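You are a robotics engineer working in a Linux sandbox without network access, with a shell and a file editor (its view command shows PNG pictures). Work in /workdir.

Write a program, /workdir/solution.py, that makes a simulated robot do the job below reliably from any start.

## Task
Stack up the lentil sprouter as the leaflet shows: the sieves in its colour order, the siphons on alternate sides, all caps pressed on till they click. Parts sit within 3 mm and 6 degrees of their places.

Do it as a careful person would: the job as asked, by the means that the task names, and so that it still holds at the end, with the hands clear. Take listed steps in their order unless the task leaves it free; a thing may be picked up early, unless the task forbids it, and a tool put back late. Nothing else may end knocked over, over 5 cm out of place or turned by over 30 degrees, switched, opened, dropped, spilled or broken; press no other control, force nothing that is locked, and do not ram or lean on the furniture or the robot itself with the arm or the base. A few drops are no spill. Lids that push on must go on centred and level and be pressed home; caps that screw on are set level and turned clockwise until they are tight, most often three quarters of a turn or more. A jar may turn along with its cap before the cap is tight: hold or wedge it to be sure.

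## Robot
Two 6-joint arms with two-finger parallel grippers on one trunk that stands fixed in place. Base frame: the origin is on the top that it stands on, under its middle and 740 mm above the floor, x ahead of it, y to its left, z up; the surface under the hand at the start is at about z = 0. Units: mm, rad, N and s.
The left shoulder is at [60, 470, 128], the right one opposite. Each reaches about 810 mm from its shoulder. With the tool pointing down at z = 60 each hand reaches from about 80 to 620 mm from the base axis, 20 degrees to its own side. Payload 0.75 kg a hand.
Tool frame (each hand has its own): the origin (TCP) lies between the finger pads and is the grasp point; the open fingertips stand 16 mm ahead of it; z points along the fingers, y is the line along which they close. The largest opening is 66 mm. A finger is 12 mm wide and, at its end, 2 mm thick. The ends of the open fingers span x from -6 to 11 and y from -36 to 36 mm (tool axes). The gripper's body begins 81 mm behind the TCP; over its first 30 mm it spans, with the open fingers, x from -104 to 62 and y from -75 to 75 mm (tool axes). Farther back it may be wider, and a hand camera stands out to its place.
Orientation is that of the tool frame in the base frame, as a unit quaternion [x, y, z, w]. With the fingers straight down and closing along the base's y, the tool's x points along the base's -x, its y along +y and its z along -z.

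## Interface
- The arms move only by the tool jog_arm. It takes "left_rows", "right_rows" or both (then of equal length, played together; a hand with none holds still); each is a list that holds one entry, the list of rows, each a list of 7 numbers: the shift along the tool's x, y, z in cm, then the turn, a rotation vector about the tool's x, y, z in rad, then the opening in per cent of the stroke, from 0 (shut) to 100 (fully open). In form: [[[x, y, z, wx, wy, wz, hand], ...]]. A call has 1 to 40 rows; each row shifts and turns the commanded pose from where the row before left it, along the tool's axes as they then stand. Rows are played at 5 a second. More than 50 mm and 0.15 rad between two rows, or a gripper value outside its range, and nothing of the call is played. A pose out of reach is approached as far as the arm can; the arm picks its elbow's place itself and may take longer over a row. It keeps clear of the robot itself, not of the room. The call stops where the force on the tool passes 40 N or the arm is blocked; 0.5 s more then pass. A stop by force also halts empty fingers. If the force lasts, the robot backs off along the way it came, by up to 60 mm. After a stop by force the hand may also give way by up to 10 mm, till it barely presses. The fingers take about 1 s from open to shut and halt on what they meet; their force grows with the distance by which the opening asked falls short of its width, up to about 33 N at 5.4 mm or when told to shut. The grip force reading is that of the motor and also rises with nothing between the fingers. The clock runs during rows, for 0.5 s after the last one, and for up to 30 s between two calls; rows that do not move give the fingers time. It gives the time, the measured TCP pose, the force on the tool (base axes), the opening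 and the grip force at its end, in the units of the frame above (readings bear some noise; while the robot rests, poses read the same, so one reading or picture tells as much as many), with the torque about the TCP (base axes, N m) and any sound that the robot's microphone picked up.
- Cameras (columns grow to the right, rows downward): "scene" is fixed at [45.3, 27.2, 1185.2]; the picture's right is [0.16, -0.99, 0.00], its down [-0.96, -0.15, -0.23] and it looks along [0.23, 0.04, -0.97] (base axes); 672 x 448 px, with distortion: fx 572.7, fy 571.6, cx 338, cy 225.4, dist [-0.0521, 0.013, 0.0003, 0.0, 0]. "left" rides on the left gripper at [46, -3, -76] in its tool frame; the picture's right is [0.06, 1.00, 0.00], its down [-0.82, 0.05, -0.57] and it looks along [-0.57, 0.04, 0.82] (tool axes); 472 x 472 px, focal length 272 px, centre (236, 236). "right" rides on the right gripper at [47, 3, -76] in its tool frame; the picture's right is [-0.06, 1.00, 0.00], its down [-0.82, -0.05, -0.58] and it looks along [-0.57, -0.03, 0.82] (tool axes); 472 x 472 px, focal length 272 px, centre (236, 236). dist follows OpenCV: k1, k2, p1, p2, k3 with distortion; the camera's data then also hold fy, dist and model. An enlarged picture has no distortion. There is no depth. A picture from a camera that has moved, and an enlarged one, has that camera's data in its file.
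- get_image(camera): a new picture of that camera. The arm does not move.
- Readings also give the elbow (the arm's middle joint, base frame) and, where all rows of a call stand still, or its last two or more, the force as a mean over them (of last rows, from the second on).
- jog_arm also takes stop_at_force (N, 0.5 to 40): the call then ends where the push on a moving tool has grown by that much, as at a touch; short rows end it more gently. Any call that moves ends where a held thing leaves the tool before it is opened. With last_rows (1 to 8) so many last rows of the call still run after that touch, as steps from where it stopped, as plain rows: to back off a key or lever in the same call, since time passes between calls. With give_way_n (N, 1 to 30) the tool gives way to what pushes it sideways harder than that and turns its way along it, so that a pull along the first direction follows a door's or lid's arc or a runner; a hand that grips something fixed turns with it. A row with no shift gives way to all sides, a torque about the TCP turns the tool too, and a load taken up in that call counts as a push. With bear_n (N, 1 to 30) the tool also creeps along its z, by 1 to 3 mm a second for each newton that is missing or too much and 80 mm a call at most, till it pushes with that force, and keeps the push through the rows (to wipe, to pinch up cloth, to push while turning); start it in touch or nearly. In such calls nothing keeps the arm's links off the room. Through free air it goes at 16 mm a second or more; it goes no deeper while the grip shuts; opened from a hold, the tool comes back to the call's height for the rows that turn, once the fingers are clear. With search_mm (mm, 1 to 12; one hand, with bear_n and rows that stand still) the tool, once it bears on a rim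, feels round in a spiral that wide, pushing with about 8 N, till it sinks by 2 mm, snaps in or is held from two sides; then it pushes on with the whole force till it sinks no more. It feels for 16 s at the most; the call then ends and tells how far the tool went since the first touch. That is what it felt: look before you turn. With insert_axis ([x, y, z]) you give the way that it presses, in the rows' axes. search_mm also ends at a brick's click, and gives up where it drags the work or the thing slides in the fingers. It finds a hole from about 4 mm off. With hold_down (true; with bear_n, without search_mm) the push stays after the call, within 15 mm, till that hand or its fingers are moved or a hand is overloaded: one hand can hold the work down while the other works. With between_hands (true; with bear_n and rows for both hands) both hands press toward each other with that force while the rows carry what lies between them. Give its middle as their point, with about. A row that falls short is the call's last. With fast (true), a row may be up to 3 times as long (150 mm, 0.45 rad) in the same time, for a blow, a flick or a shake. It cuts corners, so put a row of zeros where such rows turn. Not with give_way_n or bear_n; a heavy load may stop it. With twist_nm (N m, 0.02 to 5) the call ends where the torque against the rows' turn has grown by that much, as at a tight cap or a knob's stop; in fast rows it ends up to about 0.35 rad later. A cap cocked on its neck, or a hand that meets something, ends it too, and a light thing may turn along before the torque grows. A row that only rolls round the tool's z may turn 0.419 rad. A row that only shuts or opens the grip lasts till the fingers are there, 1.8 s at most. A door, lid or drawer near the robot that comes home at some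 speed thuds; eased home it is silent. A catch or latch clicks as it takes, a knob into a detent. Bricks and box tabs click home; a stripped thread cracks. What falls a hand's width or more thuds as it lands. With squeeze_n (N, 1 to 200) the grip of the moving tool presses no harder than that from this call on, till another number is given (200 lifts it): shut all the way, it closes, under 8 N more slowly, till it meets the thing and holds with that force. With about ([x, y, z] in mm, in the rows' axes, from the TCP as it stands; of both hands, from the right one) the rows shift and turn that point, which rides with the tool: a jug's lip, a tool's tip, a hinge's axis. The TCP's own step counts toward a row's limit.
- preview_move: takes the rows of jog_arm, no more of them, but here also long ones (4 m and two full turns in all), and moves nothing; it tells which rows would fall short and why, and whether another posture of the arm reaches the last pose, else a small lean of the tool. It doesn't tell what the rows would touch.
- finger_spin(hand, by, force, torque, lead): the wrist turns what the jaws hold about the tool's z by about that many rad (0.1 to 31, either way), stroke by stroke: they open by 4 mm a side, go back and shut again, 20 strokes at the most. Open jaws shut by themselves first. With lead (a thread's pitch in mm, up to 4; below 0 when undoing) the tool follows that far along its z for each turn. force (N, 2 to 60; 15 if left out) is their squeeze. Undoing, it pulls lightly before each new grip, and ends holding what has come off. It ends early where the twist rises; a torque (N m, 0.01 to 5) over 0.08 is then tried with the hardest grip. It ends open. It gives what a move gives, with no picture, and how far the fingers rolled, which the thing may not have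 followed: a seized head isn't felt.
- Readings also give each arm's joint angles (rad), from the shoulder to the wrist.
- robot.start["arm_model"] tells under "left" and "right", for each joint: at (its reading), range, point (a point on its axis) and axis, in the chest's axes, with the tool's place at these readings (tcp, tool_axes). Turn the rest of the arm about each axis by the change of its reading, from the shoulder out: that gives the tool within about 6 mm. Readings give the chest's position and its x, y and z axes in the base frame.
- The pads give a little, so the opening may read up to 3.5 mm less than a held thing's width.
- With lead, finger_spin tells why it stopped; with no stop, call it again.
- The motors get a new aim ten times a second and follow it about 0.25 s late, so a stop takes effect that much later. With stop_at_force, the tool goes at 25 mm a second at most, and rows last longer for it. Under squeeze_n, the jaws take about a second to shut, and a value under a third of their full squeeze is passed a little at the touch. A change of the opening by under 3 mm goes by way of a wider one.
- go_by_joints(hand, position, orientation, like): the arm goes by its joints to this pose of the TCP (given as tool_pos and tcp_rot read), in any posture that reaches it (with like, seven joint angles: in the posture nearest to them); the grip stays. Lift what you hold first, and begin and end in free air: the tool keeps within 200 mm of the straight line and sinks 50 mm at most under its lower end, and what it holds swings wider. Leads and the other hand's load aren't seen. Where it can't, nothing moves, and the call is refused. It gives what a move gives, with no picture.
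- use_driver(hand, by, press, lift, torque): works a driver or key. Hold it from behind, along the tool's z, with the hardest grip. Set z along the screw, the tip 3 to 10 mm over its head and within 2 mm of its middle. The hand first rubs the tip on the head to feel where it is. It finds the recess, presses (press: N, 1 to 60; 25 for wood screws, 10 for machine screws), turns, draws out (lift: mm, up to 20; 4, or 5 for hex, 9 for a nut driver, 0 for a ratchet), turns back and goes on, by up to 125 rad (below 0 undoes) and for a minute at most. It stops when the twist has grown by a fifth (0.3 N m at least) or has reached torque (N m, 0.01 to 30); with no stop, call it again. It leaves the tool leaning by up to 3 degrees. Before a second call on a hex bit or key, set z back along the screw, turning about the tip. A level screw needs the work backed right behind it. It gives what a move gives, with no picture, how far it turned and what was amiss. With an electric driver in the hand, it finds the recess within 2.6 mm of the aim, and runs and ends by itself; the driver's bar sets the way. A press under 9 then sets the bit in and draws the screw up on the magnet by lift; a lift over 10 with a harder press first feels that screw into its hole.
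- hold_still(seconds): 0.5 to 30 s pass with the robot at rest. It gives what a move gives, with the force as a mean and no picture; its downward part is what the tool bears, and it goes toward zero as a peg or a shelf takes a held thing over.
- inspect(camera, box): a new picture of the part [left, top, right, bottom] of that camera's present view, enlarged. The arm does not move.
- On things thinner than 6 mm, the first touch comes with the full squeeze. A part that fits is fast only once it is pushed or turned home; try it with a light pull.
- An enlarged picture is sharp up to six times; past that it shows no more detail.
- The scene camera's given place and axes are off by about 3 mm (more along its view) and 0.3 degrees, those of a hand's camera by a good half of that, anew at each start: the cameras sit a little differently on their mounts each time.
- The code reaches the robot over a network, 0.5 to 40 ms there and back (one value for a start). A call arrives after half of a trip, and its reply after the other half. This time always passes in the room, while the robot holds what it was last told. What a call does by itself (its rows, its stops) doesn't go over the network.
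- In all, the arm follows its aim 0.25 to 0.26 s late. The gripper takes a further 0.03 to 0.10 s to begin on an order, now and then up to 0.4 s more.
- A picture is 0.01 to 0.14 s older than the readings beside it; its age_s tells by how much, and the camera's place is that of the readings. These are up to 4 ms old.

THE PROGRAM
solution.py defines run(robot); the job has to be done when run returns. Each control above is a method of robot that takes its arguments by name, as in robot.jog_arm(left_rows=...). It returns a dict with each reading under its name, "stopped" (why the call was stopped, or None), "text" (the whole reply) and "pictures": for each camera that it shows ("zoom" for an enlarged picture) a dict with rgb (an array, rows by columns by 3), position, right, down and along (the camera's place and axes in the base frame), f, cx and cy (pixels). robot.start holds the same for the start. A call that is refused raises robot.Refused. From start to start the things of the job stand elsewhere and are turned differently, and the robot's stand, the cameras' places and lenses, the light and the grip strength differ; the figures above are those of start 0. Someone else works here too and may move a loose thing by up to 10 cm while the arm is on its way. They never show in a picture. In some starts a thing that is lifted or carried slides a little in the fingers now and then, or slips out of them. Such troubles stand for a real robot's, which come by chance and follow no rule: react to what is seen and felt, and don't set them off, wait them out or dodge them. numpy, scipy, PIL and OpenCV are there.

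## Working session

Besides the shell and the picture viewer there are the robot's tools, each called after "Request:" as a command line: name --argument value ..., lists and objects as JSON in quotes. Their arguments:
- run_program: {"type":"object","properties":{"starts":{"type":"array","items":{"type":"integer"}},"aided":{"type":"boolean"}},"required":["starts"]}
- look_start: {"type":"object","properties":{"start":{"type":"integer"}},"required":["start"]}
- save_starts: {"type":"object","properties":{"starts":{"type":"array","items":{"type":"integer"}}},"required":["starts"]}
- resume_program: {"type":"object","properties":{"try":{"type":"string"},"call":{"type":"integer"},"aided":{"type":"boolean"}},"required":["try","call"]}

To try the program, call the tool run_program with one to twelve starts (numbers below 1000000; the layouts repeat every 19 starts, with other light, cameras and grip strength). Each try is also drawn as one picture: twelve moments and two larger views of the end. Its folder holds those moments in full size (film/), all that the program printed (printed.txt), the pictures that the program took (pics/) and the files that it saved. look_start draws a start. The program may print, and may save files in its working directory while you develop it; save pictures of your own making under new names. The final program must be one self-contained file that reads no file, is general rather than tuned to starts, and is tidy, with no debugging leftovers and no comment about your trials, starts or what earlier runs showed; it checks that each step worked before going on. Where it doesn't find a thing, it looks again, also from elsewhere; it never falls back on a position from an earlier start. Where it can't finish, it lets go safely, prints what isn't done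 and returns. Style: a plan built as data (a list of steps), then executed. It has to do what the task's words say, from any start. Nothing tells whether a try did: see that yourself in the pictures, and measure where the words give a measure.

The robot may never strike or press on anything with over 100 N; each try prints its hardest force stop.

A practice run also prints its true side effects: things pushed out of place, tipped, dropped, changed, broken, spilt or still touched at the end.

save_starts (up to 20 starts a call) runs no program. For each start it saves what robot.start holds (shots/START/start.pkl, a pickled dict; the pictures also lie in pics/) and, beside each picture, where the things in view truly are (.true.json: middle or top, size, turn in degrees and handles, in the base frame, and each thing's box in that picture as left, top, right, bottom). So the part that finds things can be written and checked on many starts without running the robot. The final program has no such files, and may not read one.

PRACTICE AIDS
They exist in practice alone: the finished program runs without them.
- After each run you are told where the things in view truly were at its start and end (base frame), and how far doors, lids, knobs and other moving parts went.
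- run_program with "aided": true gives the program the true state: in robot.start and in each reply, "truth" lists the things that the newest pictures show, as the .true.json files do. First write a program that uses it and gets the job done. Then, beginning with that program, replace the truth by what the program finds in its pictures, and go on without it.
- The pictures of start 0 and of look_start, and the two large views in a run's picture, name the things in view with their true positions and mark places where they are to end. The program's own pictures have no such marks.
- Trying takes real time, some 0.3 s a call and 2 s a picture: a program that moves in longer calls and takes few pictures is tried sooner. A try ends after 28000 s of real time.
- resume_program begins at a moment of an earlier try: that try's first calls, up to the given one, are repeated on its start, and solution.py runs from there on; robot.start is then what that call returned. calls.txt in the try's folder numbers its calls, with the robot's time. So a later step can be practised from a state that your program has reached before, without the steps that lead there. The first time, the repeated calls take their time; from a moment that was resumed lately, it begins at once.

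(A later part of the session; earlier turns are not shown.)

```bash
cd /workdir && cat src/h_skills.py
```

```text
# ---------------------------------------------------------------- finding things

# Postures, in the terms of Arm.posture.
HOME = (0, 260, 300)
FIRST_LOOKS = ((40, 400, 250, 0, 0), (55, 500, 280, 20, 0), (60, 380, 200, 0, 90), (20, 430, 230, 10, -70))
SEARCH = [(bearing, radius, 270, (radius - 380) / 7)
          for radius, bearings in ((260, (10, 75)), (330, (85, 45, 0)), (410, (0, 40, 75)),
                                   (490, (68, 35, 0)), (560, (5, 30, 60)))
          for bearing in bearings]
PUSHED = spread((7, 7, 0), (0, 0, 6 * DEG))     # how far a resting thing may have been nudged
RAISED = 3.0                                    # above this height a thing does not stand on the table
SEEN = 0.45                                     # an outline with less support is lost from sight
LIKELY = 0.68                                   # how well a fallen part must match to count as found
SLIP = 1.5, 4 * DEG, 4.0                        # how far a held one may slide, swivel and sink


def travel(arm, joints):
    arm.get_in_step()
    arm.follow(way_to(arm, joints))


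def go_home(arm):
    if abs(arm.joints - arm.posture(*HOME)).max() > 0.1:
        travel(arm, arm.posture(*HOME))


def look_from(arm, joints):
    arm.opening = STROKE
    travel(arm, joints)
    return arm.cell.view_from(arm)


def hand_views(stations):
    """A picture from each (arm, posture) that is free to be taken up."""
    for arm, posture in stations:
        joints = arm.posture(*posture)
        if not arm.load and Obstacles(arm).room(arm.balls(joints, STROKE)).min() > 30:
            go_home(arm.other)
            yield look_from(arm, joints)


def stations_near(cell, place):
    """The stations of a search, beginning with those that show place."""
    def distance(station):
        arm, posture = station
        return norm(apply(arm.tool_at(arm.posture(*posture)), UP * posture[2])[:2] - place[:2])

    return sorted(itertools.product(cell.arms, SEARCH), key=distance)


def views_round(cell, place):
    """Pictures of the whole table, beginning with those that show place."""
    stations = stations_near(cell, place)
    yield from hand_views(stations[:3])
    for arm in cell.arms:
        go_home(arm)
    yield from cell.tiles()
    yield from hand_views(stations[3:])


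def survey(cell):
    """Finds all the parts; seeing them from several places also calibrates the arms."""
    cell.discover(list(cell.tiles()))
    for view in hand_views(itertools.product(cell.arms, FIRST_LOOKS)):
        cell.take_stock(view)
    views = hand_views(itertools.product(cell.arms[::-1], SEARCH))
    while cell.missing() and (view := next(views, None)):
        cell.take_stock(view)
    pan = find(cell, PAN)[0]
    if np.sin(yaw_of(pan.frame)) > 0:
        pan.local = pan.local @ flat(0, 0, 0, np.pi)
    pan.merit = 1.0
    cell.stack.append(pan)


def search(cell, shapes):
    """Looks round, first where one was last seen, till no part of these shapes is missing."""
    views = views_round(cell, [np.mean(TABLE, axis=1), *cell.lost_at(shapes[0])][-1])
    while set(shapes) & set(cell.missing()) and (view := next(views, None)):
        cell.take_stock(view)


def find(cell, shape):
    """The loose parts of that shape.

    If there seems to be none, it may have been taken for another part, so all are sought anew.
    """
    def found():
        return [thing for thing in cell.loose() if thing.shape is shape]

    search(cell, [shape])
    if not found():
        for thing in cell.loose():
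            cell.forget(thing)
        cell.lost.clear()
        search(cell, list(PARTS))
    if not found():
        raise Trouble(f"no {shape.name} is to be seen")
    return found()


def find_stack(cell):
    """Finds the stack by its topmost carrier, if that has been lost from sight."""
    stack, base = cell.stack, cell.carriers()[-1]
    if base.merit >= SEEN:
        return
    cell.things, cell.stack = [thing for thing in cell.things if thing not in stack], []
    try:
        for view in views_round(cell, base.place):
            guesses = [guess for guess in likely_places(view, base.shape, 3, pose(UP * base.place[2]))
                       if norm(guess[:3, 3] - base.place) < 160]
            for _, seen in cell.sightings(view, base.shape, guesses):
                frame = view.camera @ seen
                turn = wrap(yaw_of(frame) - yaw_of(base.frame), np.pi)
                move = flat(*frame[:2, 3], 0, turn) @ flat(*-base.place[:2])
                for thing in stack:
                    thing.local = move @ thing.local
                cell.belief.loosen(stack, PUSHED)
                base.merit = cell.measure(view, base).support
                return
        raise Trouble("the stack is not to be seen")
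    finally:
        cell.things, cell.stack = cell.things + stack, stack


def fit_askew(cell, shape, guess, views, shift):
    """How well a part that lies anyhow, within about shift of guess, matches the views, and its pose."""
    doubt, merits = spread((shift, shift, 4), np.array([4, 4, 0.7 * shift]) * DEG), {}
    for view in views * 2:
        found = locate(view, shape, guess, doubt, cell.covers(view, guess))
        if found.support < 0.4:
            return 0.0, guess
        guess, doubt = found.pose, inv(inv(doubt) + found.information / 4) + spread(1, DEG)
        merits[view] = found.support * found.share ** 0.2 * (1 + min(1.2 * found.purity, 1)) / 2
        trace("verdict", len(views), "%.2f %.2f %.2f" % (found.support, found.share, found.purity), guess[:3, 3], tilt_of(guess) / DEG)
    return np.mean(list(merits.values())), guess


def best_of(matches):
    return max(matches, key=lambda match: match[0], default=(0.0, None))


def by_its_bore(shape, frame, views):
    """A cap's outline fits it either way round, but its lower end is dark in the middle."""
    ends = [frame, frame @ pose(UP * shape.skin[:, 2].max()) @ DOWN]
    view = max(views, key=lambda view: abs(unit(view.eye - frame[:3, 3]) @ frame[:3, 2]))
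    near, far = sorted(ends, key=lambda end: norm(view.eye - end[:3, 3]))
    rings = np.multiply.outer((1.5, shape.girth - 2), [turn[:3, 0] for turn in shape.turns])
    middle, edge = np.median(sample(view.rgb, view.pixels(apply(near, rings))).sum(2), axis=1)
    trace("bore", middle / edge, unit(view.eye - frame[:3, 3]) @ frame[:3, 2], tilt_of(frame) / DEG)
    return near if middle < 0.75 * edge else far


def confirm(cell, shape, guesses):
    """Looks from two sides whether a part lies near one of these poses, keeping clear of the first."""
    thing, views = Body(cell.belief, guesses[0], spread(2, 2 * DEG), shape=shape), []
    cell.things.append(thing)
    arm = min(cell.arms, key=lambda arm: abs(norm(arm.shoulder - thing.place) - 450))
    go_home(arm.other)
    for joints in lookouts(arm, [apply(thing.frame, shape.skin)], [arm.other.balls(arm.other.joints, STROKE)],
                           25 * DEG):
        views.append(look_from(arm, joints))
        cell.measure(views[-1], cell.carriers()[-1])
    cell.things.remove(thing)
    merit, frame = best_of(fit_askew(cell, shape, guess, order, 14)
                           for guess in guesses for order in (views, views[::-1]))
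    trace("fallen?", merit)
    if merit > LIKELY:
        frame = shifted(frame, UP * max(-apply(frame, shape.skin)[:, 2].min(), 0))
        cell.add(views[-1], shape, by_its_bore(shape, frame, views) if shape in (CAP, VENT) else frame,
                 spread(2, 2 * DEG))
        show("fallen")
    return merit > LIKELY


def resting(shape, tilt):
    """The pose of a part that touches the table so tilted, with its outline over the origin."""
    frame = pose(turn=rot(tilt)) @ pose(-UP * shape.level)
    return shifted(frame, -UP * apply(frame, shape.skin)[:, 2].min())


def search_fallen(cell, step, place):
    """Looks for a part that was dropped near place and may lie askew, on the stack or elsewhere."""
    shape, seat = step.shape, cell.carriers()[-1].frame @ step.seat
    on_stack = [shifted(seat, UP * step.entry), seat]
    on_stack += [nudged(seat, np.r_[UP * step.entry / 2, slope * DEG * axis])
                 for axis in seat[:3, :2].T for slope in (18, -18)]
    if norm(place[:2] - seat[:2, 3]) < 130 and confirm(cell, shape, on_stack):
        return
    rests = [pose(), pose(UP * (RIM if shape.period else FLOOR))]
    rests += [resting(shape, axis * slope * DEG)
              for axis in np.eye(3)[0 if shape.period else 1:2] for slope in shape.slopes]
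    for view in itertools.islice(hand_views(stations_near(cell, place)), 12):
        guesses = [guess for rest in rests for guess in likely_places(view, shape, PARTS[shape] + 1, rest)
                   if all(norm(guess[:2, 3] - like.place[:2]) > 25 for like in cell.all_of(shape))]
        merit, frame = best_of(fit_askew(cell, shape, guess, [view], 5) for guess in guesses)
        trace("glimpse", merit, frame is not None and (frame[:3, 3], tilt_of(frame) / DEG))
        if merit > LIKELY:
            alike = [flat(*apply(frame, UP * shape.level)[:2], 0, yaw * DEG) @ rest
                     for rest in rests if not shape.period
                     for yaw in range(0, 360, 45 if tilt_of(rest) else 360)]
            if confirm(cell, shape, [frame, *alike]):
                return


def study_leaflet(cell):
    """From the bottom up, each sieve's colour and whether its siphon is on the right."""
    def place():
        return np.array([(TABLE[0][1] - 100, 100, 130), *[seen.place for seen in cell.all_of(LEAFLET)]][-1])

    def stations():
        for arm, aside in itertools.product(cell.arms, (-90, 90, -220, 220)):
            x, y, _ = place() + (0, aside, 0) - arm.shoulder
            yield arm, (-arm.side * np.arctan2(y, x) / DEG, np.clip(np.hypot(x, y) - 280, 340, 490), 380, 38)

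    def views():
        yield cell.zoom(place(), 0.7)
        yield cell.zoom(place(), 1.0)
        for view in hand_views(stations()):
            yield view
            yield cell.zoom(place(), 0.9)

    for arm in cell.arms:
        go_home(arm)
    levels = [None] * len(SIEVES)
    for view in views():
        if not cell.all_of(LEAFLET):
            cell.discover_leaflet(view)
        for leaflet in cell.all_of(LEAFLET):
            found = cell.sight(view, leaflet)
            if found.support > 0.5:
                levels = [read_panel(view, found.pose, level) or old for level, old in enumerate(levels)]
        if all(levels):
            colours, sides = zip(*levels)
            if len(set(colours)) == len(SIEVES) and np.diff(sides).all():
                return levels
    raise Trouble("the leaflet could not be read")


# ---------------------------------------------------------------- handling things

def settle(arm, tool, within, tries=4):
    """Steers the pads to within (sideways, upright) millimetres of a pose."""
    for left in reversed(range(tries)):
        arm.move(tool, pace=8)
        miss = apply(tool, PAD) - apply(arm.frame, PAD)
        trace("settle", miss)
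        if norm(miss[:2]) < within[0] and abs(miss[2]) < within[1]:
            break
        if left == 2 and norm(miss) > 3.5:
            arm.lose_step()
            arm.get_in_step()


def play_between_pads(thing, shift, turn, drop=0.0):
    """The doubt of a held thing's pose if it can slide, sink and swivel between the pads."""
    doubt, down = spread((shift, 0.3, shift), (DEG, turn, DEG)), thing.hand.frame[2, :3]
    doubt[:3, :3] += np.outer(down, down) * drop ** 2
    if thing.shape in SIEVES.values():
        doubt[3:, 3:] += np.outer(thing.local[:3, 2], thing.local[:3, 2]) * (turn + DEG) ** 2
    spin = lever(thing.local[:3, 3] - PAD)
    return spin @ doubt @ spin.T


def attach(arm, thing, grasp):
    """The shut pads have centred the thing and squared it up."""
    arm.taken_at = None if thing.hand else arm.frame
    thing.pass_to(arm)
    closing, axis = np.array([0.0, 1.0, 0.0]), thing.local[:3, 2]
    across = (thing.local @ grasp.tool)[:3, 1] if thing.shape.ways == 1 else closing - axis * axis[1]
    point = apply(thing.local @ grasp.tool, PAD)
    thing.local = pose(point * (1, 0, 1), rot(np.cross(across, closing))) @ shifted(thing.local, -point)
    arm.cell.belief.fade(thing.slot, 0, play_between_pads(thing, 0.8, 1.2 * DEG))
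    arm.load, arm.grasp = thing, grasp


def close_on(arm, thing, grasp, away):
    """Comes up to a thing from the direction away, looking as it goes, and grips it."""
    cell, name = arm.cell, thing.shape.name

    def before(distance):
        return shifted(thing.frame @ grasp.tool, away * distance)

    def check(enough):
        expected, view = thing.frame, cell.view_from(arm)
        found = check_hold(thing.hand, view) if thing.hand else cell.track(view, [thing], PUSHED)
        show("take")
        if found.support < enough:
            if not thing.hand:
                cell.forget(thing)
            raise Trouble(f"the {name} is not where it was seen")
        if norm(apply(inv(expected) @ thing.frame, thing.shape.skin) - thing.shape.skin, axis=1).max() > 20:
            raise Trouble(f"the {name} lies otherwise than it seemed to")

    arm.opening = min(grasp.width + 2 * TAKING, STROKE)
    travel(arm, arm.joints_for(before(LIFT)))
    check(0.62)
    arm.opening = min(grasp.width + TAKING, STROKE)
    arm.move(before(26))
    check(0.5 if thing.hand else 0.62)
    settle(arm, before(0), (1.5, 2))
    arm.grip(0)
    trace("gap", arm.gap)
    if not max(grasp.width - 3.5, 1) < arm.gap < grasp.width + 1.5:
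        arm.balked.append(arm.joints_for(before(0)))
        arm.grip(min(arm.gap + TAKING, STROKE))
        arm.move(shifted(arm.frame, away * LIFT))
        if thing.place[2] > RAISED and not thing.hand:
            cell.forget(thing)
        raise Trouble(f"the fingers did not close on the {name}")
    attach(arm, thing, grasp)


def take(thing, route):
    arm, away = route.arm, route.arm.way_up(thing.place)
    go_home(arm.other)
    close_on(arm, thing, route.grasp, away)
    arm.move(shifted(arm.frame, away * LIFT), pace=16)
    check_grip(arm)


def check_grip(arm):
    if arm.load and arm.gap < 0.4 * arm.grasp.width:
        thing, arm.load = arm.load, None
        arm.cell.forget(thing)
        raise Trouble(f"the {thing.shape.name} slipped out of the fingers")


def check_hold(arm, view):
    """Makes sure that a thing is still held, and sees whether it has slid."""
    check_grip(arm)
    return arm.cell.track(view, [arm.load], play_between_pads(arm.load, *SLIP))


def look_at_load(arm, landmark=None):
    """Checks the hold with the hand's own camera, which sees too little of a tray for that."""
    check_grip(arm)
    if arm.load.shape is not TRAY:
        view = arm.cell.view_from(arm)
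        if landmark:
            arm.cell.measure(view, landmark)
        check_hold(arm, view)
        show("own")


def line_up(arm, target, away):
    """The tool pose at which the held thing, turned as suits the arm best, is at target."""
    thing, obstacles = arm.load, Obstacles(arm, leeway=0.7)
    options = [thing.local @ turn for turn in thing.shape.turns]
    costs = [obstacles.cost(target @ inv(local), arm.gap + LETTING_GO, away) for local in options]
    if min(costs) == np.inf:
        raise Trouble(f"the {thing.shape.name} cannot be brought to its place as it is held")
    thing.local = options[np.argmin(costs)]
    return target @ inv(thing.local)


def let_go(arm, away):
    """Opens the fingers, widely where there is room, and draws them back."""
    thing, obstacles = arm.load, Obstacles(arm, [arm.load])
    if thing.hand is arm:
        thing.pass_to(None)
    arm.load = None
    openings = np.minimum(arm.gap + LETTING_GO + np.arange(1, 14, 3), STROKE)
    arm.grip(max((gap for gap in openings if obstacles.room(arm.balls(arm.joints, gap)).min() > 3),
                 default=openings[0]))
    arm.move(shifted(arm.frame, away))


def hand_over(meeting, route):
    """The other arm brings its load to the pose meeting, where the route's arm takes it."""
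    giver = route.arm.other
    away = np.array([0.0, giver.side, 0.0])
    travel(giver, giver.joints_for(line_up(giver, meeting, away * LIFT)))
    look_at_load(giver)
    close_on(route.arm, giver.load, route.grasp, -away)
    let_go(giver, away * LIFT)
    check_grip(route.arm)


def set_down(arm, target):
    thing = arm.load
    travel(arm, arm.joints_for(shifted(line_up(arm, target, UP * LIFT), UP * LIFT)))
    look_at_load(arm)
    arm.move(shifted(target @ inv(thing.local), UP * 12))
    settle(arm, shifted(target @ inv(thing.local), -UP), (6, 1.5), tries=2)
    let_go(arm, UP * LIFT)
    thing.local = flat(*thing.place[:2], 0, yaw_of(thing.frame))
    arm.cell.belief.fade(thing.slot, 0, ON_TABLE / 4)


def put_back(arm):
    """Leaves a thing just where it was picked up, which is safe however it is held, and forgets it."""
    thing = arm.load
    if arm.taken_at is not None:
        set_down(arm, arm.taken_at @ thing.local)
        arm.cell.forget(thing)


def put_aside(arm):
    """Sets whatever an arm holds down on a free part of the table, the way up that it stands."""
    thing = arm.load
    for thing.local, target in itertools.product((thing.local, inv(arm.grasp.tool)),
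                                                 free_poses(arm.cell, thing)):
        if thing.local[2, 2] > 0:
            giving, taking = hand_over_routes(arm, thing, {arm.grasp.family: (0, arm.grasp)}, target, LIFT)
            if taking.arm:
                hand_over(giving.target, taking)
                return set_down(taking.arm, target)
        elif any(Obstacles(arm).cost(target @ inv(thing.local @ turn), arm.gap + TAKING, UP * LIFT)
                 < np.inf for turn in thing.shape.turns):
            return set_down(arm, target)
    raise Trouble(f"there is no place to set the {thing.shape.name} down")


def choose(cell, step):
    """Of like parts the one that will be hardest to bring once the stack is tall."""
    base = cell.carriers()[-1].frame
    dropped = [place for place in cell.lost_at(step.shape) if place[2] > RAISED]
    if dropped and step.shape in cell.missing():
        search_fallen(cell, step, dropped[-1])
    things = find(cell, step.shape)
    highest = max(things, key=lambda thing: thing.place[2])
    if len(things) == 1 or highest.place[2] > RAISED:
        return highest
    to_come = [(TRAY, shifted(base, UP * (RIM - FOOT) * level)) for level in range(1, len(things))]
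    last = to_come[-1][1] @ flat(0, 0, 0, np.pi * len(to_come))

    def regret(thing):
        now = direct_route(cell, thing, thing.frame, base @ step.seat, step.rise).cost
        later = direct_route(cell, thing, thing.frame, last @ step.seat, step.rise, to_come).cost
        return min(later, 30) - min(now, 12) - norm(thing.place[:2] - base[:2, 3]) / 200

    return max(things, key=regret)


def fetch(cell, step):
    """Gets the step's part into a hand that can fit it; returns that arm."""
    thing, target = choose(cell, step), cell.carriers()[-1].frame @ step.seat
    if target[2, 2] < 0 and tilt_of(thing.frame) < 1:
        takes = {arm: Obstacles(arm, [thing]).takes(thing.frame, grasps(thing.shape)) for arm in cell.arms}
        route, taking = min((hand_over_routes(arm, thing, takes[arm], target, step.rise) for arm in takes),
                            key=lambda pair: pair[0].cost + pair[1].cost)
        trace("hand over", route.cost, taking.cost, route.arm and (route.arm.name, route.grasp.family, taking.grasp.family, route.target[:3, 3]))
        if route.arm:
            take(thing, route)
            hand_over(route.target, taking)
            return taking.arm
    else:
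        route = direct_route(cell, thing, thing.frame, target, step.rise)
        trace("route", thing.shape.name, thing.place, route.cost, route.arm and (route.arm.name, route.grasp.family))
        if route.cost > AWKWARD and (relay := relay_route(cell, thing, target, step.rise)).cost < route.cost:
            trace("relay", relay.cost, relay.arm.name, relay.target[:3, 3])
            take(thing, relay)
            set_down(relay.arm, relay.target)
            route = direct_route(cell, thing, thing.frame, target, step.rise)
        if route.arm:
            take(thing, route)
            return route.arm
    if cell.leeway > 0.5:
        cell.forget(thing)
    cell.allow_less_room()
    raise Trouble(f"no arm can bring the {thing.shape.name} to its place")
```

```bash
cd /workdir && cat dev/levels.py dev/lv3.py; ls runs/056_start170/pics | grep -v json | tr '\n' ' ' | head -c 1600
```

```text
# for each run: the pictures in which the stack is looked at just before the next tray/lid goes on (sieve + cap in place)
import sys,glob,cv2,numpy as np
rows=[]
H={'green':(35,85),'orange':(7,17),'blue':(100,118),'yellow':(20,32),'purple':(125,160)}
for run in sys.argv[1:]:
    fs=sorted([f for f in glob.glob(f'runs/{run}/pics/*.png') if f.endswith(('left.png','right.png'))],key=lambda f:int(f.split('/')[-1].split('_')[0]))
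    print(run,len(fs))
    ims=[cv2.resize(cv2.imread(f),(94,94),interpolation=cv2.INTER_AREA) for f in fs]
    for i,im in enumerate(ims): cv2.putText(im,str(i),(1,10),0,.35,(0,255,255),1)
    ims+=[ims[0]*0]*(-len(ims)%20)
    cv2.imwrite(f'view/all_{run}.jpg',np.vstack([np.hstack(ims[i:i+20]) for i in range(0,len(ims),20)]))
import sys,glob,cv2,numpy as np,re
def files(run):
    F=sorted(glob.glob(f'runs/{run}/pics/*.png'),key=lambda f:int(re.search(r'pics/(\d+)',f)[1]))
    C=['0']*3+[l.split()[0] for l in open(f'runs/{run}/calls.txt') if l.split()[3] in('get_image','inspect')]
    return [(c,f) for c,f in zip(C,F) if f.endswith(('left.png','right.png'))]
size,cols=int(sys.argv[1]),int(sys.argv[2]);ims=[]
for a in sys.argv[3:]:
    run,ks=a.split(':');fs=files(run.replace('_','_start'))
    for k in (range(*map(int,ks.split('-'))) if '-' in ks else map(int,ks.split(','))):
        im=cv2.resize(cv2.imread(fs[k][1]),(size,size),interpolation=cv2.INTER_AREA)
        cv2.putText(im,f'{k} call {fs[k][0]} {fs[k][1].split("_")[-1][0]}',(1,14),0,.5,(0,255,255),1);ims.append(im)
ims+=[ims[0]*0]*(-len(ims)%cols)
cv2.imwrite('view/a.jpg',np.vstack([np.hstack(ims[i:i+cols]) for i in range(0,len(ims),cols)]))
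000_left.png 000_right.png 000_scene.png 006_zoom.png 007_zoom.png 008_zoom.png 009_zoom.png 010_zoom.png 011_zoom.png 012_zoom.png 013_zoom.png 014_zoom.png 015_zoom.png 018_left.png 020_left.png 023_left.png 026_left.png 030_right.png 032_right.png 035_right.png 038_right.png 041_right.png 043_right.png 051_left.png 054_left.png 058_left.png 061_left.png 065_left.png 069_left.png 072_left.png 074_left.png 079_zoom.png 083_right.png 085_left.png 086_right.png 091_right.png 094_left.png 095_right.png 099_left.png 100_right.png 104_right.png 108_right.png 110_right.png 115_zoom.png 117_left.png 119_right.png 120_left.png 124_left.png 135_right.png 137_right.png 141_zoom.png 144_left.png 146_left.png 149_left.png 153_left.png 158_left.png 162_left.png 164_left.png 169_zoom.png 171_right.png 173_left.png 174_right.png 178_right.png 181_left.png 182_right.png 186_left.png 187_right.png 190_right.png 194_left.png 196_left.png 200_zoom.png 202_right.png 205_left.png 206_right.png 209_right.png 220_right.png 222_right.png 226_zoom.png 229_left.png 231_left.png 234_left.png 239_left.png 244_left.png 247_left.png 249_left.png 251_left.png 255_zoom.png 258_right.png 260_left.png 261_right.png 264_right.png 271_left.png 272_right.png 276_left.png 277_right.png 280_right.png 283_left.png 285_left.png 290_zoom.png 292_right.png 294_left.png 295_right.png 298_right.png 309_right.png 311_right.png 316_zoom.png 318_left.png 320_left.png 323_left.png 327_left.png 333_left.png 336_left.png 338_left.png 340_left.png 344_zoom.png 346_right.png 348_left.png 349_right.png 353_right.png 358_left.
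```

```bash
cd /workdir && python3 - <<'E'
import cv2,numpy as np
d='runs/056_start170/pics/'
fs=['181_left','182_right','186_left','187_right','190_right','205_left']
ims=[cv2.resize(cv2.imread(d+f+'.png')[60:412,60:412],(600,600),interpolation=cv2.INTER_CUBIC) for f in fs]
for f,im in zip(fs,ims): cv2.putText(im,f,(2,16),0,.6,(0,255,255),1)
cv2.imwrite('view/a.jpg',np.vstack([np.hstack(ims[:3]),np.hstack(ims[3:])]))
E
sed -n 132,160p runs/056_start170/calls.txt
```

```text
132 285.1 s get_image
133 290.8 s jog_arm
134 299.1 s jog_arm
135 299.1 s get_image
136 301.2 s jog_arm
137 301.2 s get_image
138 303.2 s jog_arm
139 304.9 s jog_arm
140 306.9 s jog_arm
141 307.8 s inspect
142 313.9 s jog_arm
143 313.9 s get_image
144 318.2 s jog_arm
145 318.2 s get_image
146 318.4 s get_image
147 320.2 s jog_arm
148 326.9 s jog_arm
149 326.9 s get_image
150 328.7 s jog_arm
151 330.6 s jog_arm
152 330.6 s get_image
153 330.9 s get_image
154 332.5 s jog_arm
155 334.1 s jog_arm
156 335.8 s jog_arm
157 335.8 s get_image
158 336.0 s get_image
159 337.7 s jog_arm
160 339.8 s jog_arm
```

View /workdir/view/a.jpg

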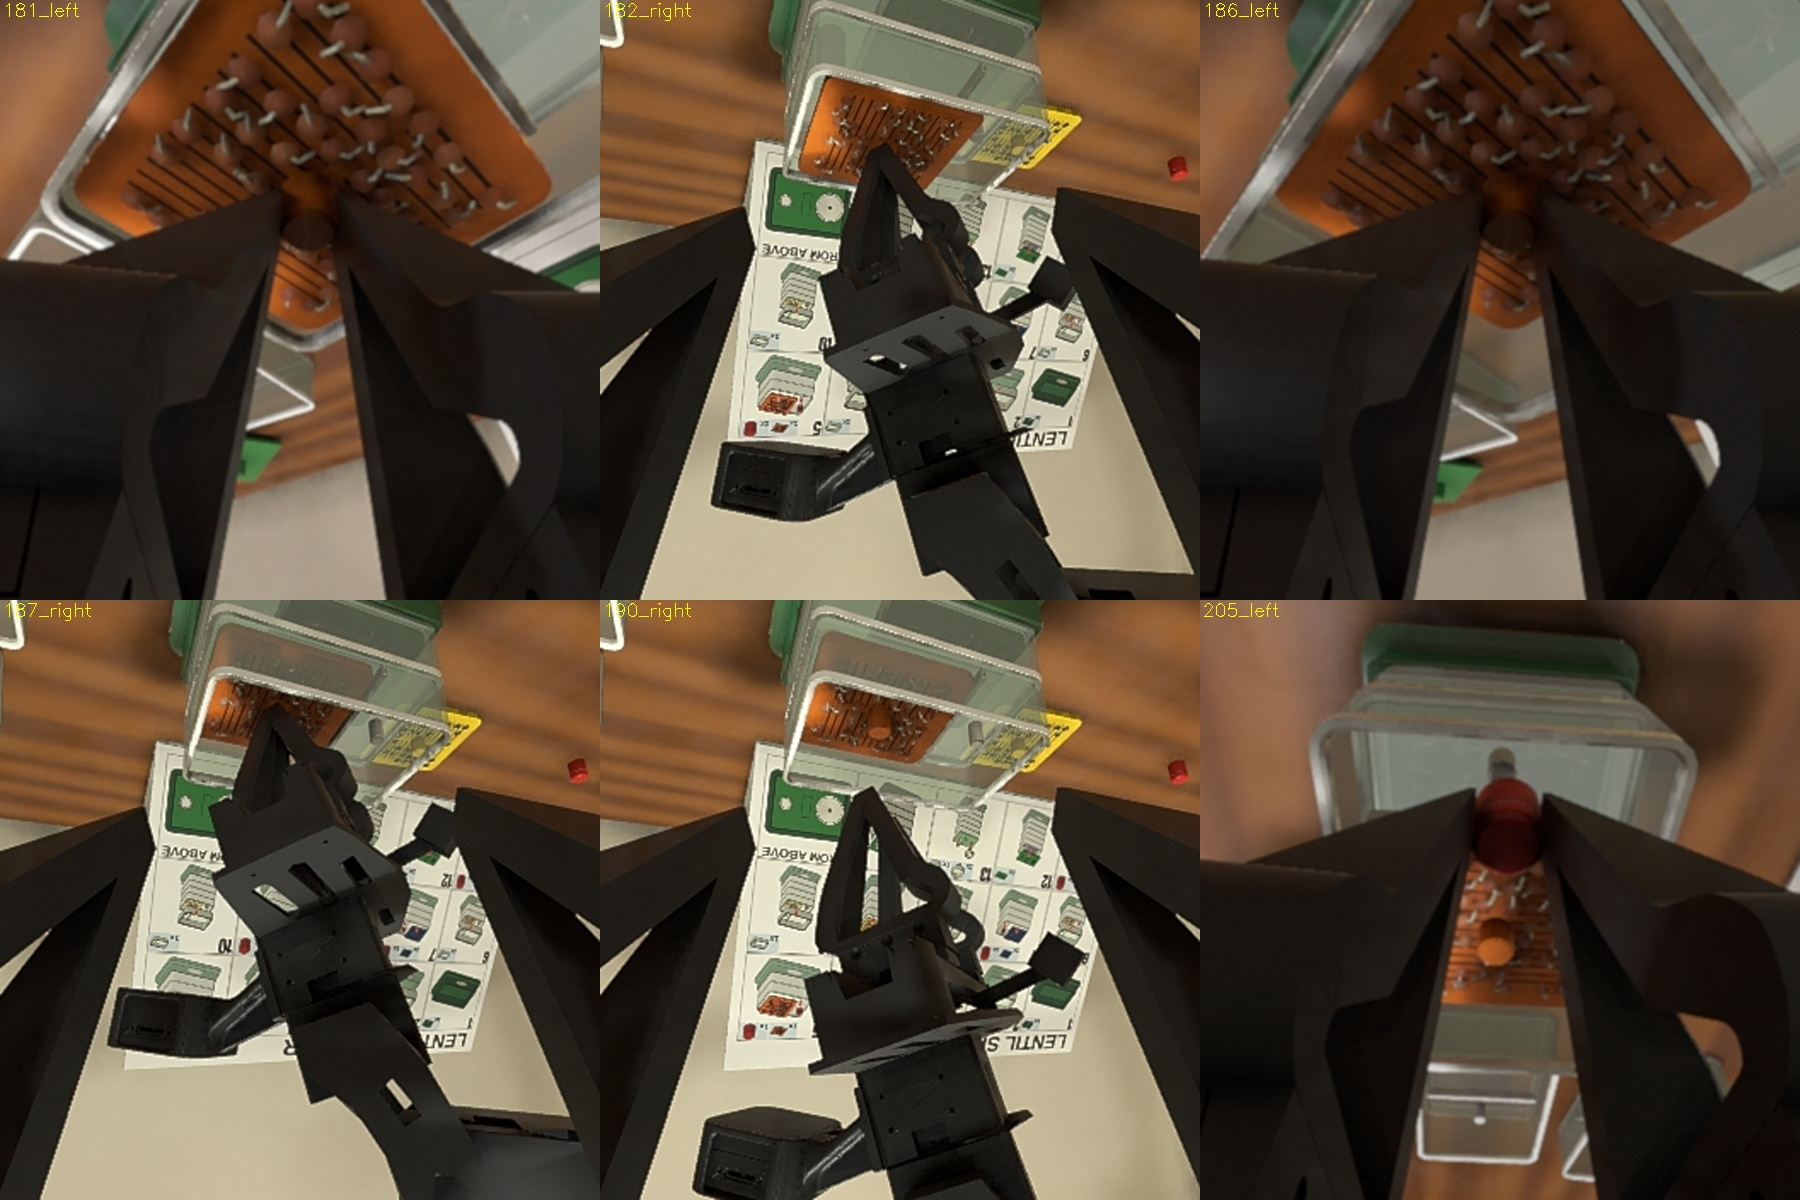

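```bash
cd /workdir && sed -n 160,215p runs/056_start170/calls.txt | tr '\n' ';'; cat > solution.py <<'E'
def run(robot):
    seen={}
    for r in (robot.start, robot.get_image(camera='left'), robot.get_image(camera='right'), robot.get_image(camera='scene')):
        for t in r.get('truth') or []:
            c=t['centre']
            if abs(c[0]-393)<30 and abs(c[1]-30)<90: seen[t['name'],round(c[2])]=(c,t['yaw'])
    for k in sorted(seen,key=lambda k:k[1]): print(k,seen[k])
E
```

```text
160 339.8 s jog_arm;161 339.8 s get_image;162 347.3 s jog_arm;163 350.3 s jog_arm;164 350.3 s get_image;165 352.3 s jog_arm;166 352.3 s get_image;167 354.3 s jog_arm;168 356.2 s jog_arm;169 358.1 s jog_arm;170 358.9 s inspect;171 363.5 s jog_arm;172 363.5 s get_image;173 368.8 s jog_arm;174 368.8 s get_image;175 369.0 s get_image;176 371.2 s jog_arm;177 377.6 s jog_arm;178 377.6 s get_image;179 379.4 s jog_arm;180 382.1 s jog_arm;181 383.7 s jog_arm;182 385.2 s jog_arm;183 386.7 s jog_arm;184 388.3 s jog_arm;185 390.4 s jog_arm;186 397.3 s jog_arm;187 399.3 s jog_arm;188 399.3 s get_image;189 401.3 s jog_arm;190 401.3 s get_image;191 403.5 s jog_arm;192 405.0 s jog_arm;193 406.9 s jog_arm;194 407.6 s inspect;195 413.3 s jog_arm;196 413.3 s get_image;197 416.7 s jog_arm;198 416.7 s get_image;199 418.8 s jog_arm;200 424.2 s jog_arm;201 424.2 s get_image;202 426.3 s jog_arm;203 427.8 s jog_arm;204 429.7 s jog_arm;205 431.2 s jog_arm;206 431.2 s get_image;207 433.1 s jog_arm;208 435.5 s jog_arm;209 437.2 s jog_arm;210 437.2 s get_image;211 442.0 s jog_arm;212 445.6 s jog_arm;213 445.6 s get_image;214 447.6 s jog_arm;215 447.6 s get_image;
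```

Request:
resume_program --try "056_start170" --call 158 --aided true

```text
start 170: the program ran to its end; ended at 336 s after 3 calls; force stops 0; side effects: sprout bed is still touched; picture: runs/057_start170/film.png
truly, at the start (base frame, mm): drip pan middle [393.0, -1.0, 20.0], turned -90.0 degrees; sprouting tray middle [133.0, -72.0, 20.0], turned 145.0 degrees; green seed sieve middle [243.0, 392.0, 9.0], turned -4.0 degrees; sprouting tray middle [255.0, -294.0, 20.0], turned 155.0 degrees; orange seed sieve middle [279.0, 98.0, 9.0], turned -140.0 degrees; sprouting tray middle [398.0, -203.0, 20.0], turned -91.0 degrees; blue seed sieve middle [442.0, 484.0, 9.0], turned -92.0 degrees; sprouting tray middle [348.0, -458.0, 20.0], turned -159.0 degrees; yellow seed sieve middle [475.0, 138.0, 9.0], turned -86.0 degrees; sprouting tray middle [512.0, -231.0, 20.0], turned -100.0 degrees; purple seed sieve middle [335.0, 263.0, 9.0], turned -83.0 degrees; sprouter lid middle [632.0, -380.0, 15.0], turned 116.0 degrees; watering funnel middle [281.0, -72.0, 21.0], turned -96.0 degrees; siphon cap middle [109.0, 284.0, 9.0], turned -83.0 degrees; siphon cap middle [143.0, 49.0, 9.0], turned -3.0 degrees; siphon cap middle [179.0, 200.0, 9.0], turned -66.0 degrees
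truly, at the end (base frame, mm): drip pan middle [393.0, -1.0, 20.0], turned -90.0 degrees; sprouting tray middle [393.0, 0.0, 53.0], turned -90.0 degrees; green seed sieve middle [393.0, 17.0, 49.0], turned 90.0 degrees; sprouting tray middle [255.0, -294.0, 20.0], turned 155.0 degrees; orange seed sieve middle [393.0, -18.0, 82.0], turned -90.0 degrees; sprouting tray middle [398.0, -203.0, 20.0], turned -91.0 degrees; blue seed sieve middle [442.0, 484.0, 9.0], turned -92.0 degrees; sprouting tray middle [393.0, 0.0, 86.0], turned 90.0 degrees; yellow seed sieve middle [475.0, 138.0, 9.0], turned -86.0 degrees; sprouting tray middle [512.0, -231.0, 20.0], turned -100.0 degrees; purple seed sieve middle [335.0, 263.0, 9.0], turned -83.0 degrees; sprouter lid middle [632.0, -380.0, 15.0], turned 116.0 degrees; watering funnel middle [281.0, -72.0, 21.0], turned -96.0 degrees; siphon cap middle [109.0, 284.0, 9.0], turned -83.0 degrees; siphon cap middle [143.0, 49.0, 9.0], turned -3.0 degrees; siphon cap middle [179.0, 200.0, 9.0], turned -66.0 degrees
('drip pan', 20) ([393.0, -1.0, 20.0], -90.0)
('green seed sieve', 49) ([393.0, 17.0, 49.0], 90.0)
('sprouting tray', 53) ([393.0, 0.0, 53.0], -90.0)
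('orange seed sieve', 82) ([393.0, -18.0, 82.0], -90.0)
('sprouting tray', 86) ([393.0, 0.0, 86.0], 90.0)
```

Request:
resume_program --try "056_start170" --call 179 --aided true

```text
start 170: the program ran to its end; ended at 379 s after 3 calls; force stops 0; side effects: sprout siphon is still touched; picture: runs/058_start170/film.png
truly, at the start (base frame, mm): drip pan middle [393.0, -1.0, 20.0], turned -90.0 degrees; sprouting tray middle [133.0, -72.0, 20.0], turned 145.0 degrees; green seed sieve middle [243.0, 392.0, 9.0], turned -4.0 degrees; sprouting tray middle [255.0, -294.0, 20.0], turned 155.0 degrees; orange seed sieve middle [279.0, 98.0, 9.0], turned -140.0 degrees; sprouting tray middle [398.0, -203.0, 20.0], turned -91.0 degrees; blue seed sieve middle [442.0, 484.0, 9.0], turned -92.0 degrees; sprouting tray middle [348.0, -458.0, 20.0], turned -159.0 degrees; yellow seed sieve middle [475.0, 138.0, 9.0], turned -86.0 degrees; sprouting tray middle [512.0, -231.0, 20.0], turned -100.0 degrees; purple seed sieve middle [335.0, 263.0, 9.0], turned -83.0 degrees; sprouter lid middle [632.0, -380.0, 15.0], turned 116.0 degrees; watering funnel middle [281.0, -72.0, 21.0], turned -96.0 degrees; siphon cap middle [109.0, 284.0, 9.0], turned -83.0 degrees; siphon cap middle [143.0, 49.0, 9.0], turned -3.0 degrees; siphon cap middle [179.0, 200.0, 9.0], turned -66.0 degrees
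truly, at the end (base frame, mm): drip pan middle [393.0, -1.0, 20.0], turned -90.0 degrees; sprouting tray middle [394.0, 0.0, 53.0], turned -90.0 degrees; green seed sieve middle [394.0, 17.0, 49.0], turned 90.0 degrees; sprouting tray middle [255.0, -294.0, 20.0], turned 155.0 degrees; orange seed sieve middle [396.0, -16.0, 82.0], turned -90.0 degrees; sprouting tray middle [398.0, -203.0, 20.0], turned -91.0 degrees; blue seed sieve middle [442.0, 484.0, 9.0], turned -92.0 degrees; sprouting tray middle [394.0, 0.0, 86.0], turned 90.0 degrees; yellow seed sieve middle [475.0, 138.0, 9.0], turned -86.0 degrees; sprouting tray middle [512.0, -231.0, 20.0], turned -100.0 degrees; purple seed sieve middle [335.0, 263.0, 9.0], turned -83.0 degrees; sprouter lid middle [632.0, -380.0, 15.0], turned 116.0 degrees; watering funnel middle [281.0, -72.0, 21.0], turned -96.0 degrees; siphon cap middle [109.0, 284.0, 9.0], turned -83.0 degrees; siphon cap middle [393.0, 43.0, 97.0], turned -13.0 degrees; siphon cap middle [179.0, 200.0, 9.0], turned -66.0 degrees
('drip pan', 20) ([393.0, -1.0, 20.0], -90.0)
('green seed sieve', 49) ([394.0, 17.0, 49.0], 90.0)
('sprouting tray', 53) ([394.0, 0.0, 53.0], -90.0)
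('orange seed sieve', 82) ([396.0, -16.0, 82.0], -90.0)
('sprouting tray', 86) ([394.0, 0.0, 86.0], 90.0)
('siphon cap', 97) ([393.0, 43.0, 97.0], -13.0)
```

Request:
resume_program --try "056_start170" --call 186 --aided true

```text
start 170: the program ran to its end; ended at 397 s after 3 calls; force stops 0; side effects: none; picture: runs/059_start170/film.png
truly, at the start (base frame, mm): drip pan middle [393.0, -1.0, 20.0], turned -90.0 degrees; sprouting tray middle [133.0, -72.0, 20.0], turned 145.0 degrees; green seed sieve middle [243.0, 392.0, 9.0], turned -4.0 degrees; sprouting tray middle [255.0, -294.0, 20.0], turned 155.0 degrees; orange seed sieve middle [279.0, 98.0, 9.0], turned -140.0 degrees; sprouting tray middle [398.0, -203.0, 20.0], turned -91.0 degrees; blue seed sieve middle [442.0, 484.0, 9.0], turned -92.0 degrees; sprouting tray middle [348.0, -458.0, 20.0], turned -159.0 degrees; yellow seed sieve middle [475.0, 138.0, 9.0], turned -86.0 degrees; sprouting tray middle [512.0, -231.0, 20.0], turned -100.0 degrees; purple seed sieve middle [335.0, 263.0, 9.0], turned -83.0 degrees; sprouter lid middle [632.0, -380.0, 15.0], turned 116.0 degrees; watering funnel middle [281.0, -72.0, 21.0], turned -96.0 degrees; siphon cap middle [109.0, 284.0, 9.0], turned -83.0 degrees; siphon cap middle [143.0, 49.0, 9.0], turned -3.0 degrees; siphon cap middle [179.0, 200.0, 9.0], turned -66.0 degrees
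truly, at the end (base frame, mm): drip pan middle [393.0, -1.0, 20.0], turned -90.0 degrees; sprouting tray middle [394.0, 0.0, 53.0], turned -90.0 degrees; green seed sieve middle [394.0, 17.0, 49.0], turned 90.0 degrees; sprouting tray middle [255.0, -294.0, 20.0], turned 155.0 degrees; orange seed sieve middle [396.0, -16.0, 82.0], turned -90.0 degrees; sprouting tray middle [398.0, -203.0, 20.0], turned -91.0 degrees; blue seed sieve middle [442.0, 484.0, 9.0], turned -92.0 degrees; sprouting tray middle [394.0, 0.0, 86.0], turned 90.0 degrees; yellow seed sieve middle [475.0, 138.0, 9.0], turned -86.0 degrees; sprouting tray middle [512.0, -231.0, 20.0], turned -100.0 degrees; purple seed sieve middle [335.0, 263.0, 9.0], turned -83.0 degrees; sprouter lid middle [632.0, -380.0, 15.0], turned 116.0 degrees; watering funnel middle [281.0, -72.0, 21.0], turned -96.0 degrees; siphon cap middle [109.0, 284.0, 9.0], turned -83.0 degrees; siphon cap middle [394.0, 42.0, 83.0], turned -13.0 degrees; siphon cap middle [179.0, 200.0, 9.0], turned -66.0 degrees
('drip pan', 20) ([393.0, -1.0, 20.0], -90.0)
('green seed sieve', 49) ([394.0, 17.0, 49.0], 90.0)
('sprouting tray', 53) ([394.0, 0.0, 53.0], -90.0)
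('orange seed sieve', 82) ([396.0, -16.0, 82.0], -90.0)
('siphon cap', 83) ([394.0, 42.0, 83.0], -13.0)
('sprouting tray', 86) ([394.0, 0.0, 86.0], 90.0)
```

Request:
resume_program --try "056_start170" --call 210 --aided true

```text
start 170: the program ran to its end; ended at 437 s after 3 calls; force stops 0; side effects: none; picture: runs/060_start170/film.png
truly, at the start (base frame, mm): drip pan middle [393.0, -1.0, 20.0], turned -90.0 degrees; sprouting tray middle [133.0, -72.0, 20.0], turned 145.0 degrees; green seed sieve middle [243.0, 392.0, 9.0], turned -4.0 degrees; sprouting tray middle [255.0, -294.0, 20.0], turned 155.0 degrees; orange seed sieve middle [279.0, 98.0, 9.0], turned -140.0 degrees; sprouting tray middle [398.0, -203.0, 20.0], turned -91.0 degrees; blue seed sieve middle [442.0, 484.0, 9.0], turned -92.0 degrees; sprouting tray middle [348.0, -458.0, 20.0], turned -159.0 degrees; yellow seed sieve middle [475.0, 138.0, 9.0], turned -86.0 degrees; sprouting tray middle [512.0, -231.0, 20.0], turned -100.0 degrees; purple seed sieve middle [335.0, 263.0, 9.0], turned -83.0 degrees; sprouter lid middle [632.0, -380.0, 15.0], turned 116.0 degrees; watering funnel middle [281.0, -72.0, 21.0], turned -96.0 degrees; siphon cap middle [109.0, 284.0, 9.0], turned -83.0 degrees; siphon cap middle [143.0, 49.0, 9.0], turned -3.0 degrees; siphon cap middle [179.0, 200.0, 9.0], turned -66.0 degrees
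truly, at the end (base frame, mm): drip pan middle [393.0, 0.0, 20.0], turned -90.0 degrees; sprouting tray middle [394.0, 0.0, 53.0], turned -90.0 degrees; green seed sieve middle [394.0, 17.0, 49.0], turned 90.0 degrees; sprouting tray middle [255.0, -294.0, 20.0], turned 155.0 degrees; orange seed sieve middle [396.0, -16.0, 82.0], turned -90.0 degrees; sprouting tray middle [394.0, 0.0, 119.0], turned -90.0 degrees; blue seed sieve middle [442.0, 484.0, 9.0], turned -92.0 degrees; sprouting tray middle [394.0, 0.0, 86.0], turned 90.0 degrees; yellow seed sieve middle [475.0, 138.0, 9.0], turned -86.0 degrees; sprouting tray middle [512.0, -231.0, 20.0], turned -100.0 degrees; purple seed sieve middle [335.0, 263.0, 9.0], turned -83.0 degrees; sprouter lid middle [632.0, -380.0, 15.0], turned 116.0 degrees; watering funnel middle [281.0, -72.0, 21.0], turned -96.0 degrees; siphon cap middle [109.0, 284.0, 9.0], turned -83.0 degrees; siphon cap middle [394.0, 42.0, 83.0], turned -13.0 degrees; siphon cap middle [179.0, 200.0, 9.0], turned -66.0 degrees
('drip pan', 20) ([393.0, 0.0, 20.0], -90.0)
('green seed sieve', 49) ([394.0, 17.0, 49.0], 90.0)
('sprouting tray', 53) ([394.0, 0.0, 53.0], -90.0)
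('orange seed sieve', 82) ([396.0, -16.0, 82.0], -90.0)
('siphon cap', 83) ([394.0, 42.0, 83.0], -13.0)
('sprouting tray', 86) ([394.0, 0.0, 86.0], 90.0)
('sprouting tray', 119) ([394.0, 0.0, 119.0], -90.0)
```

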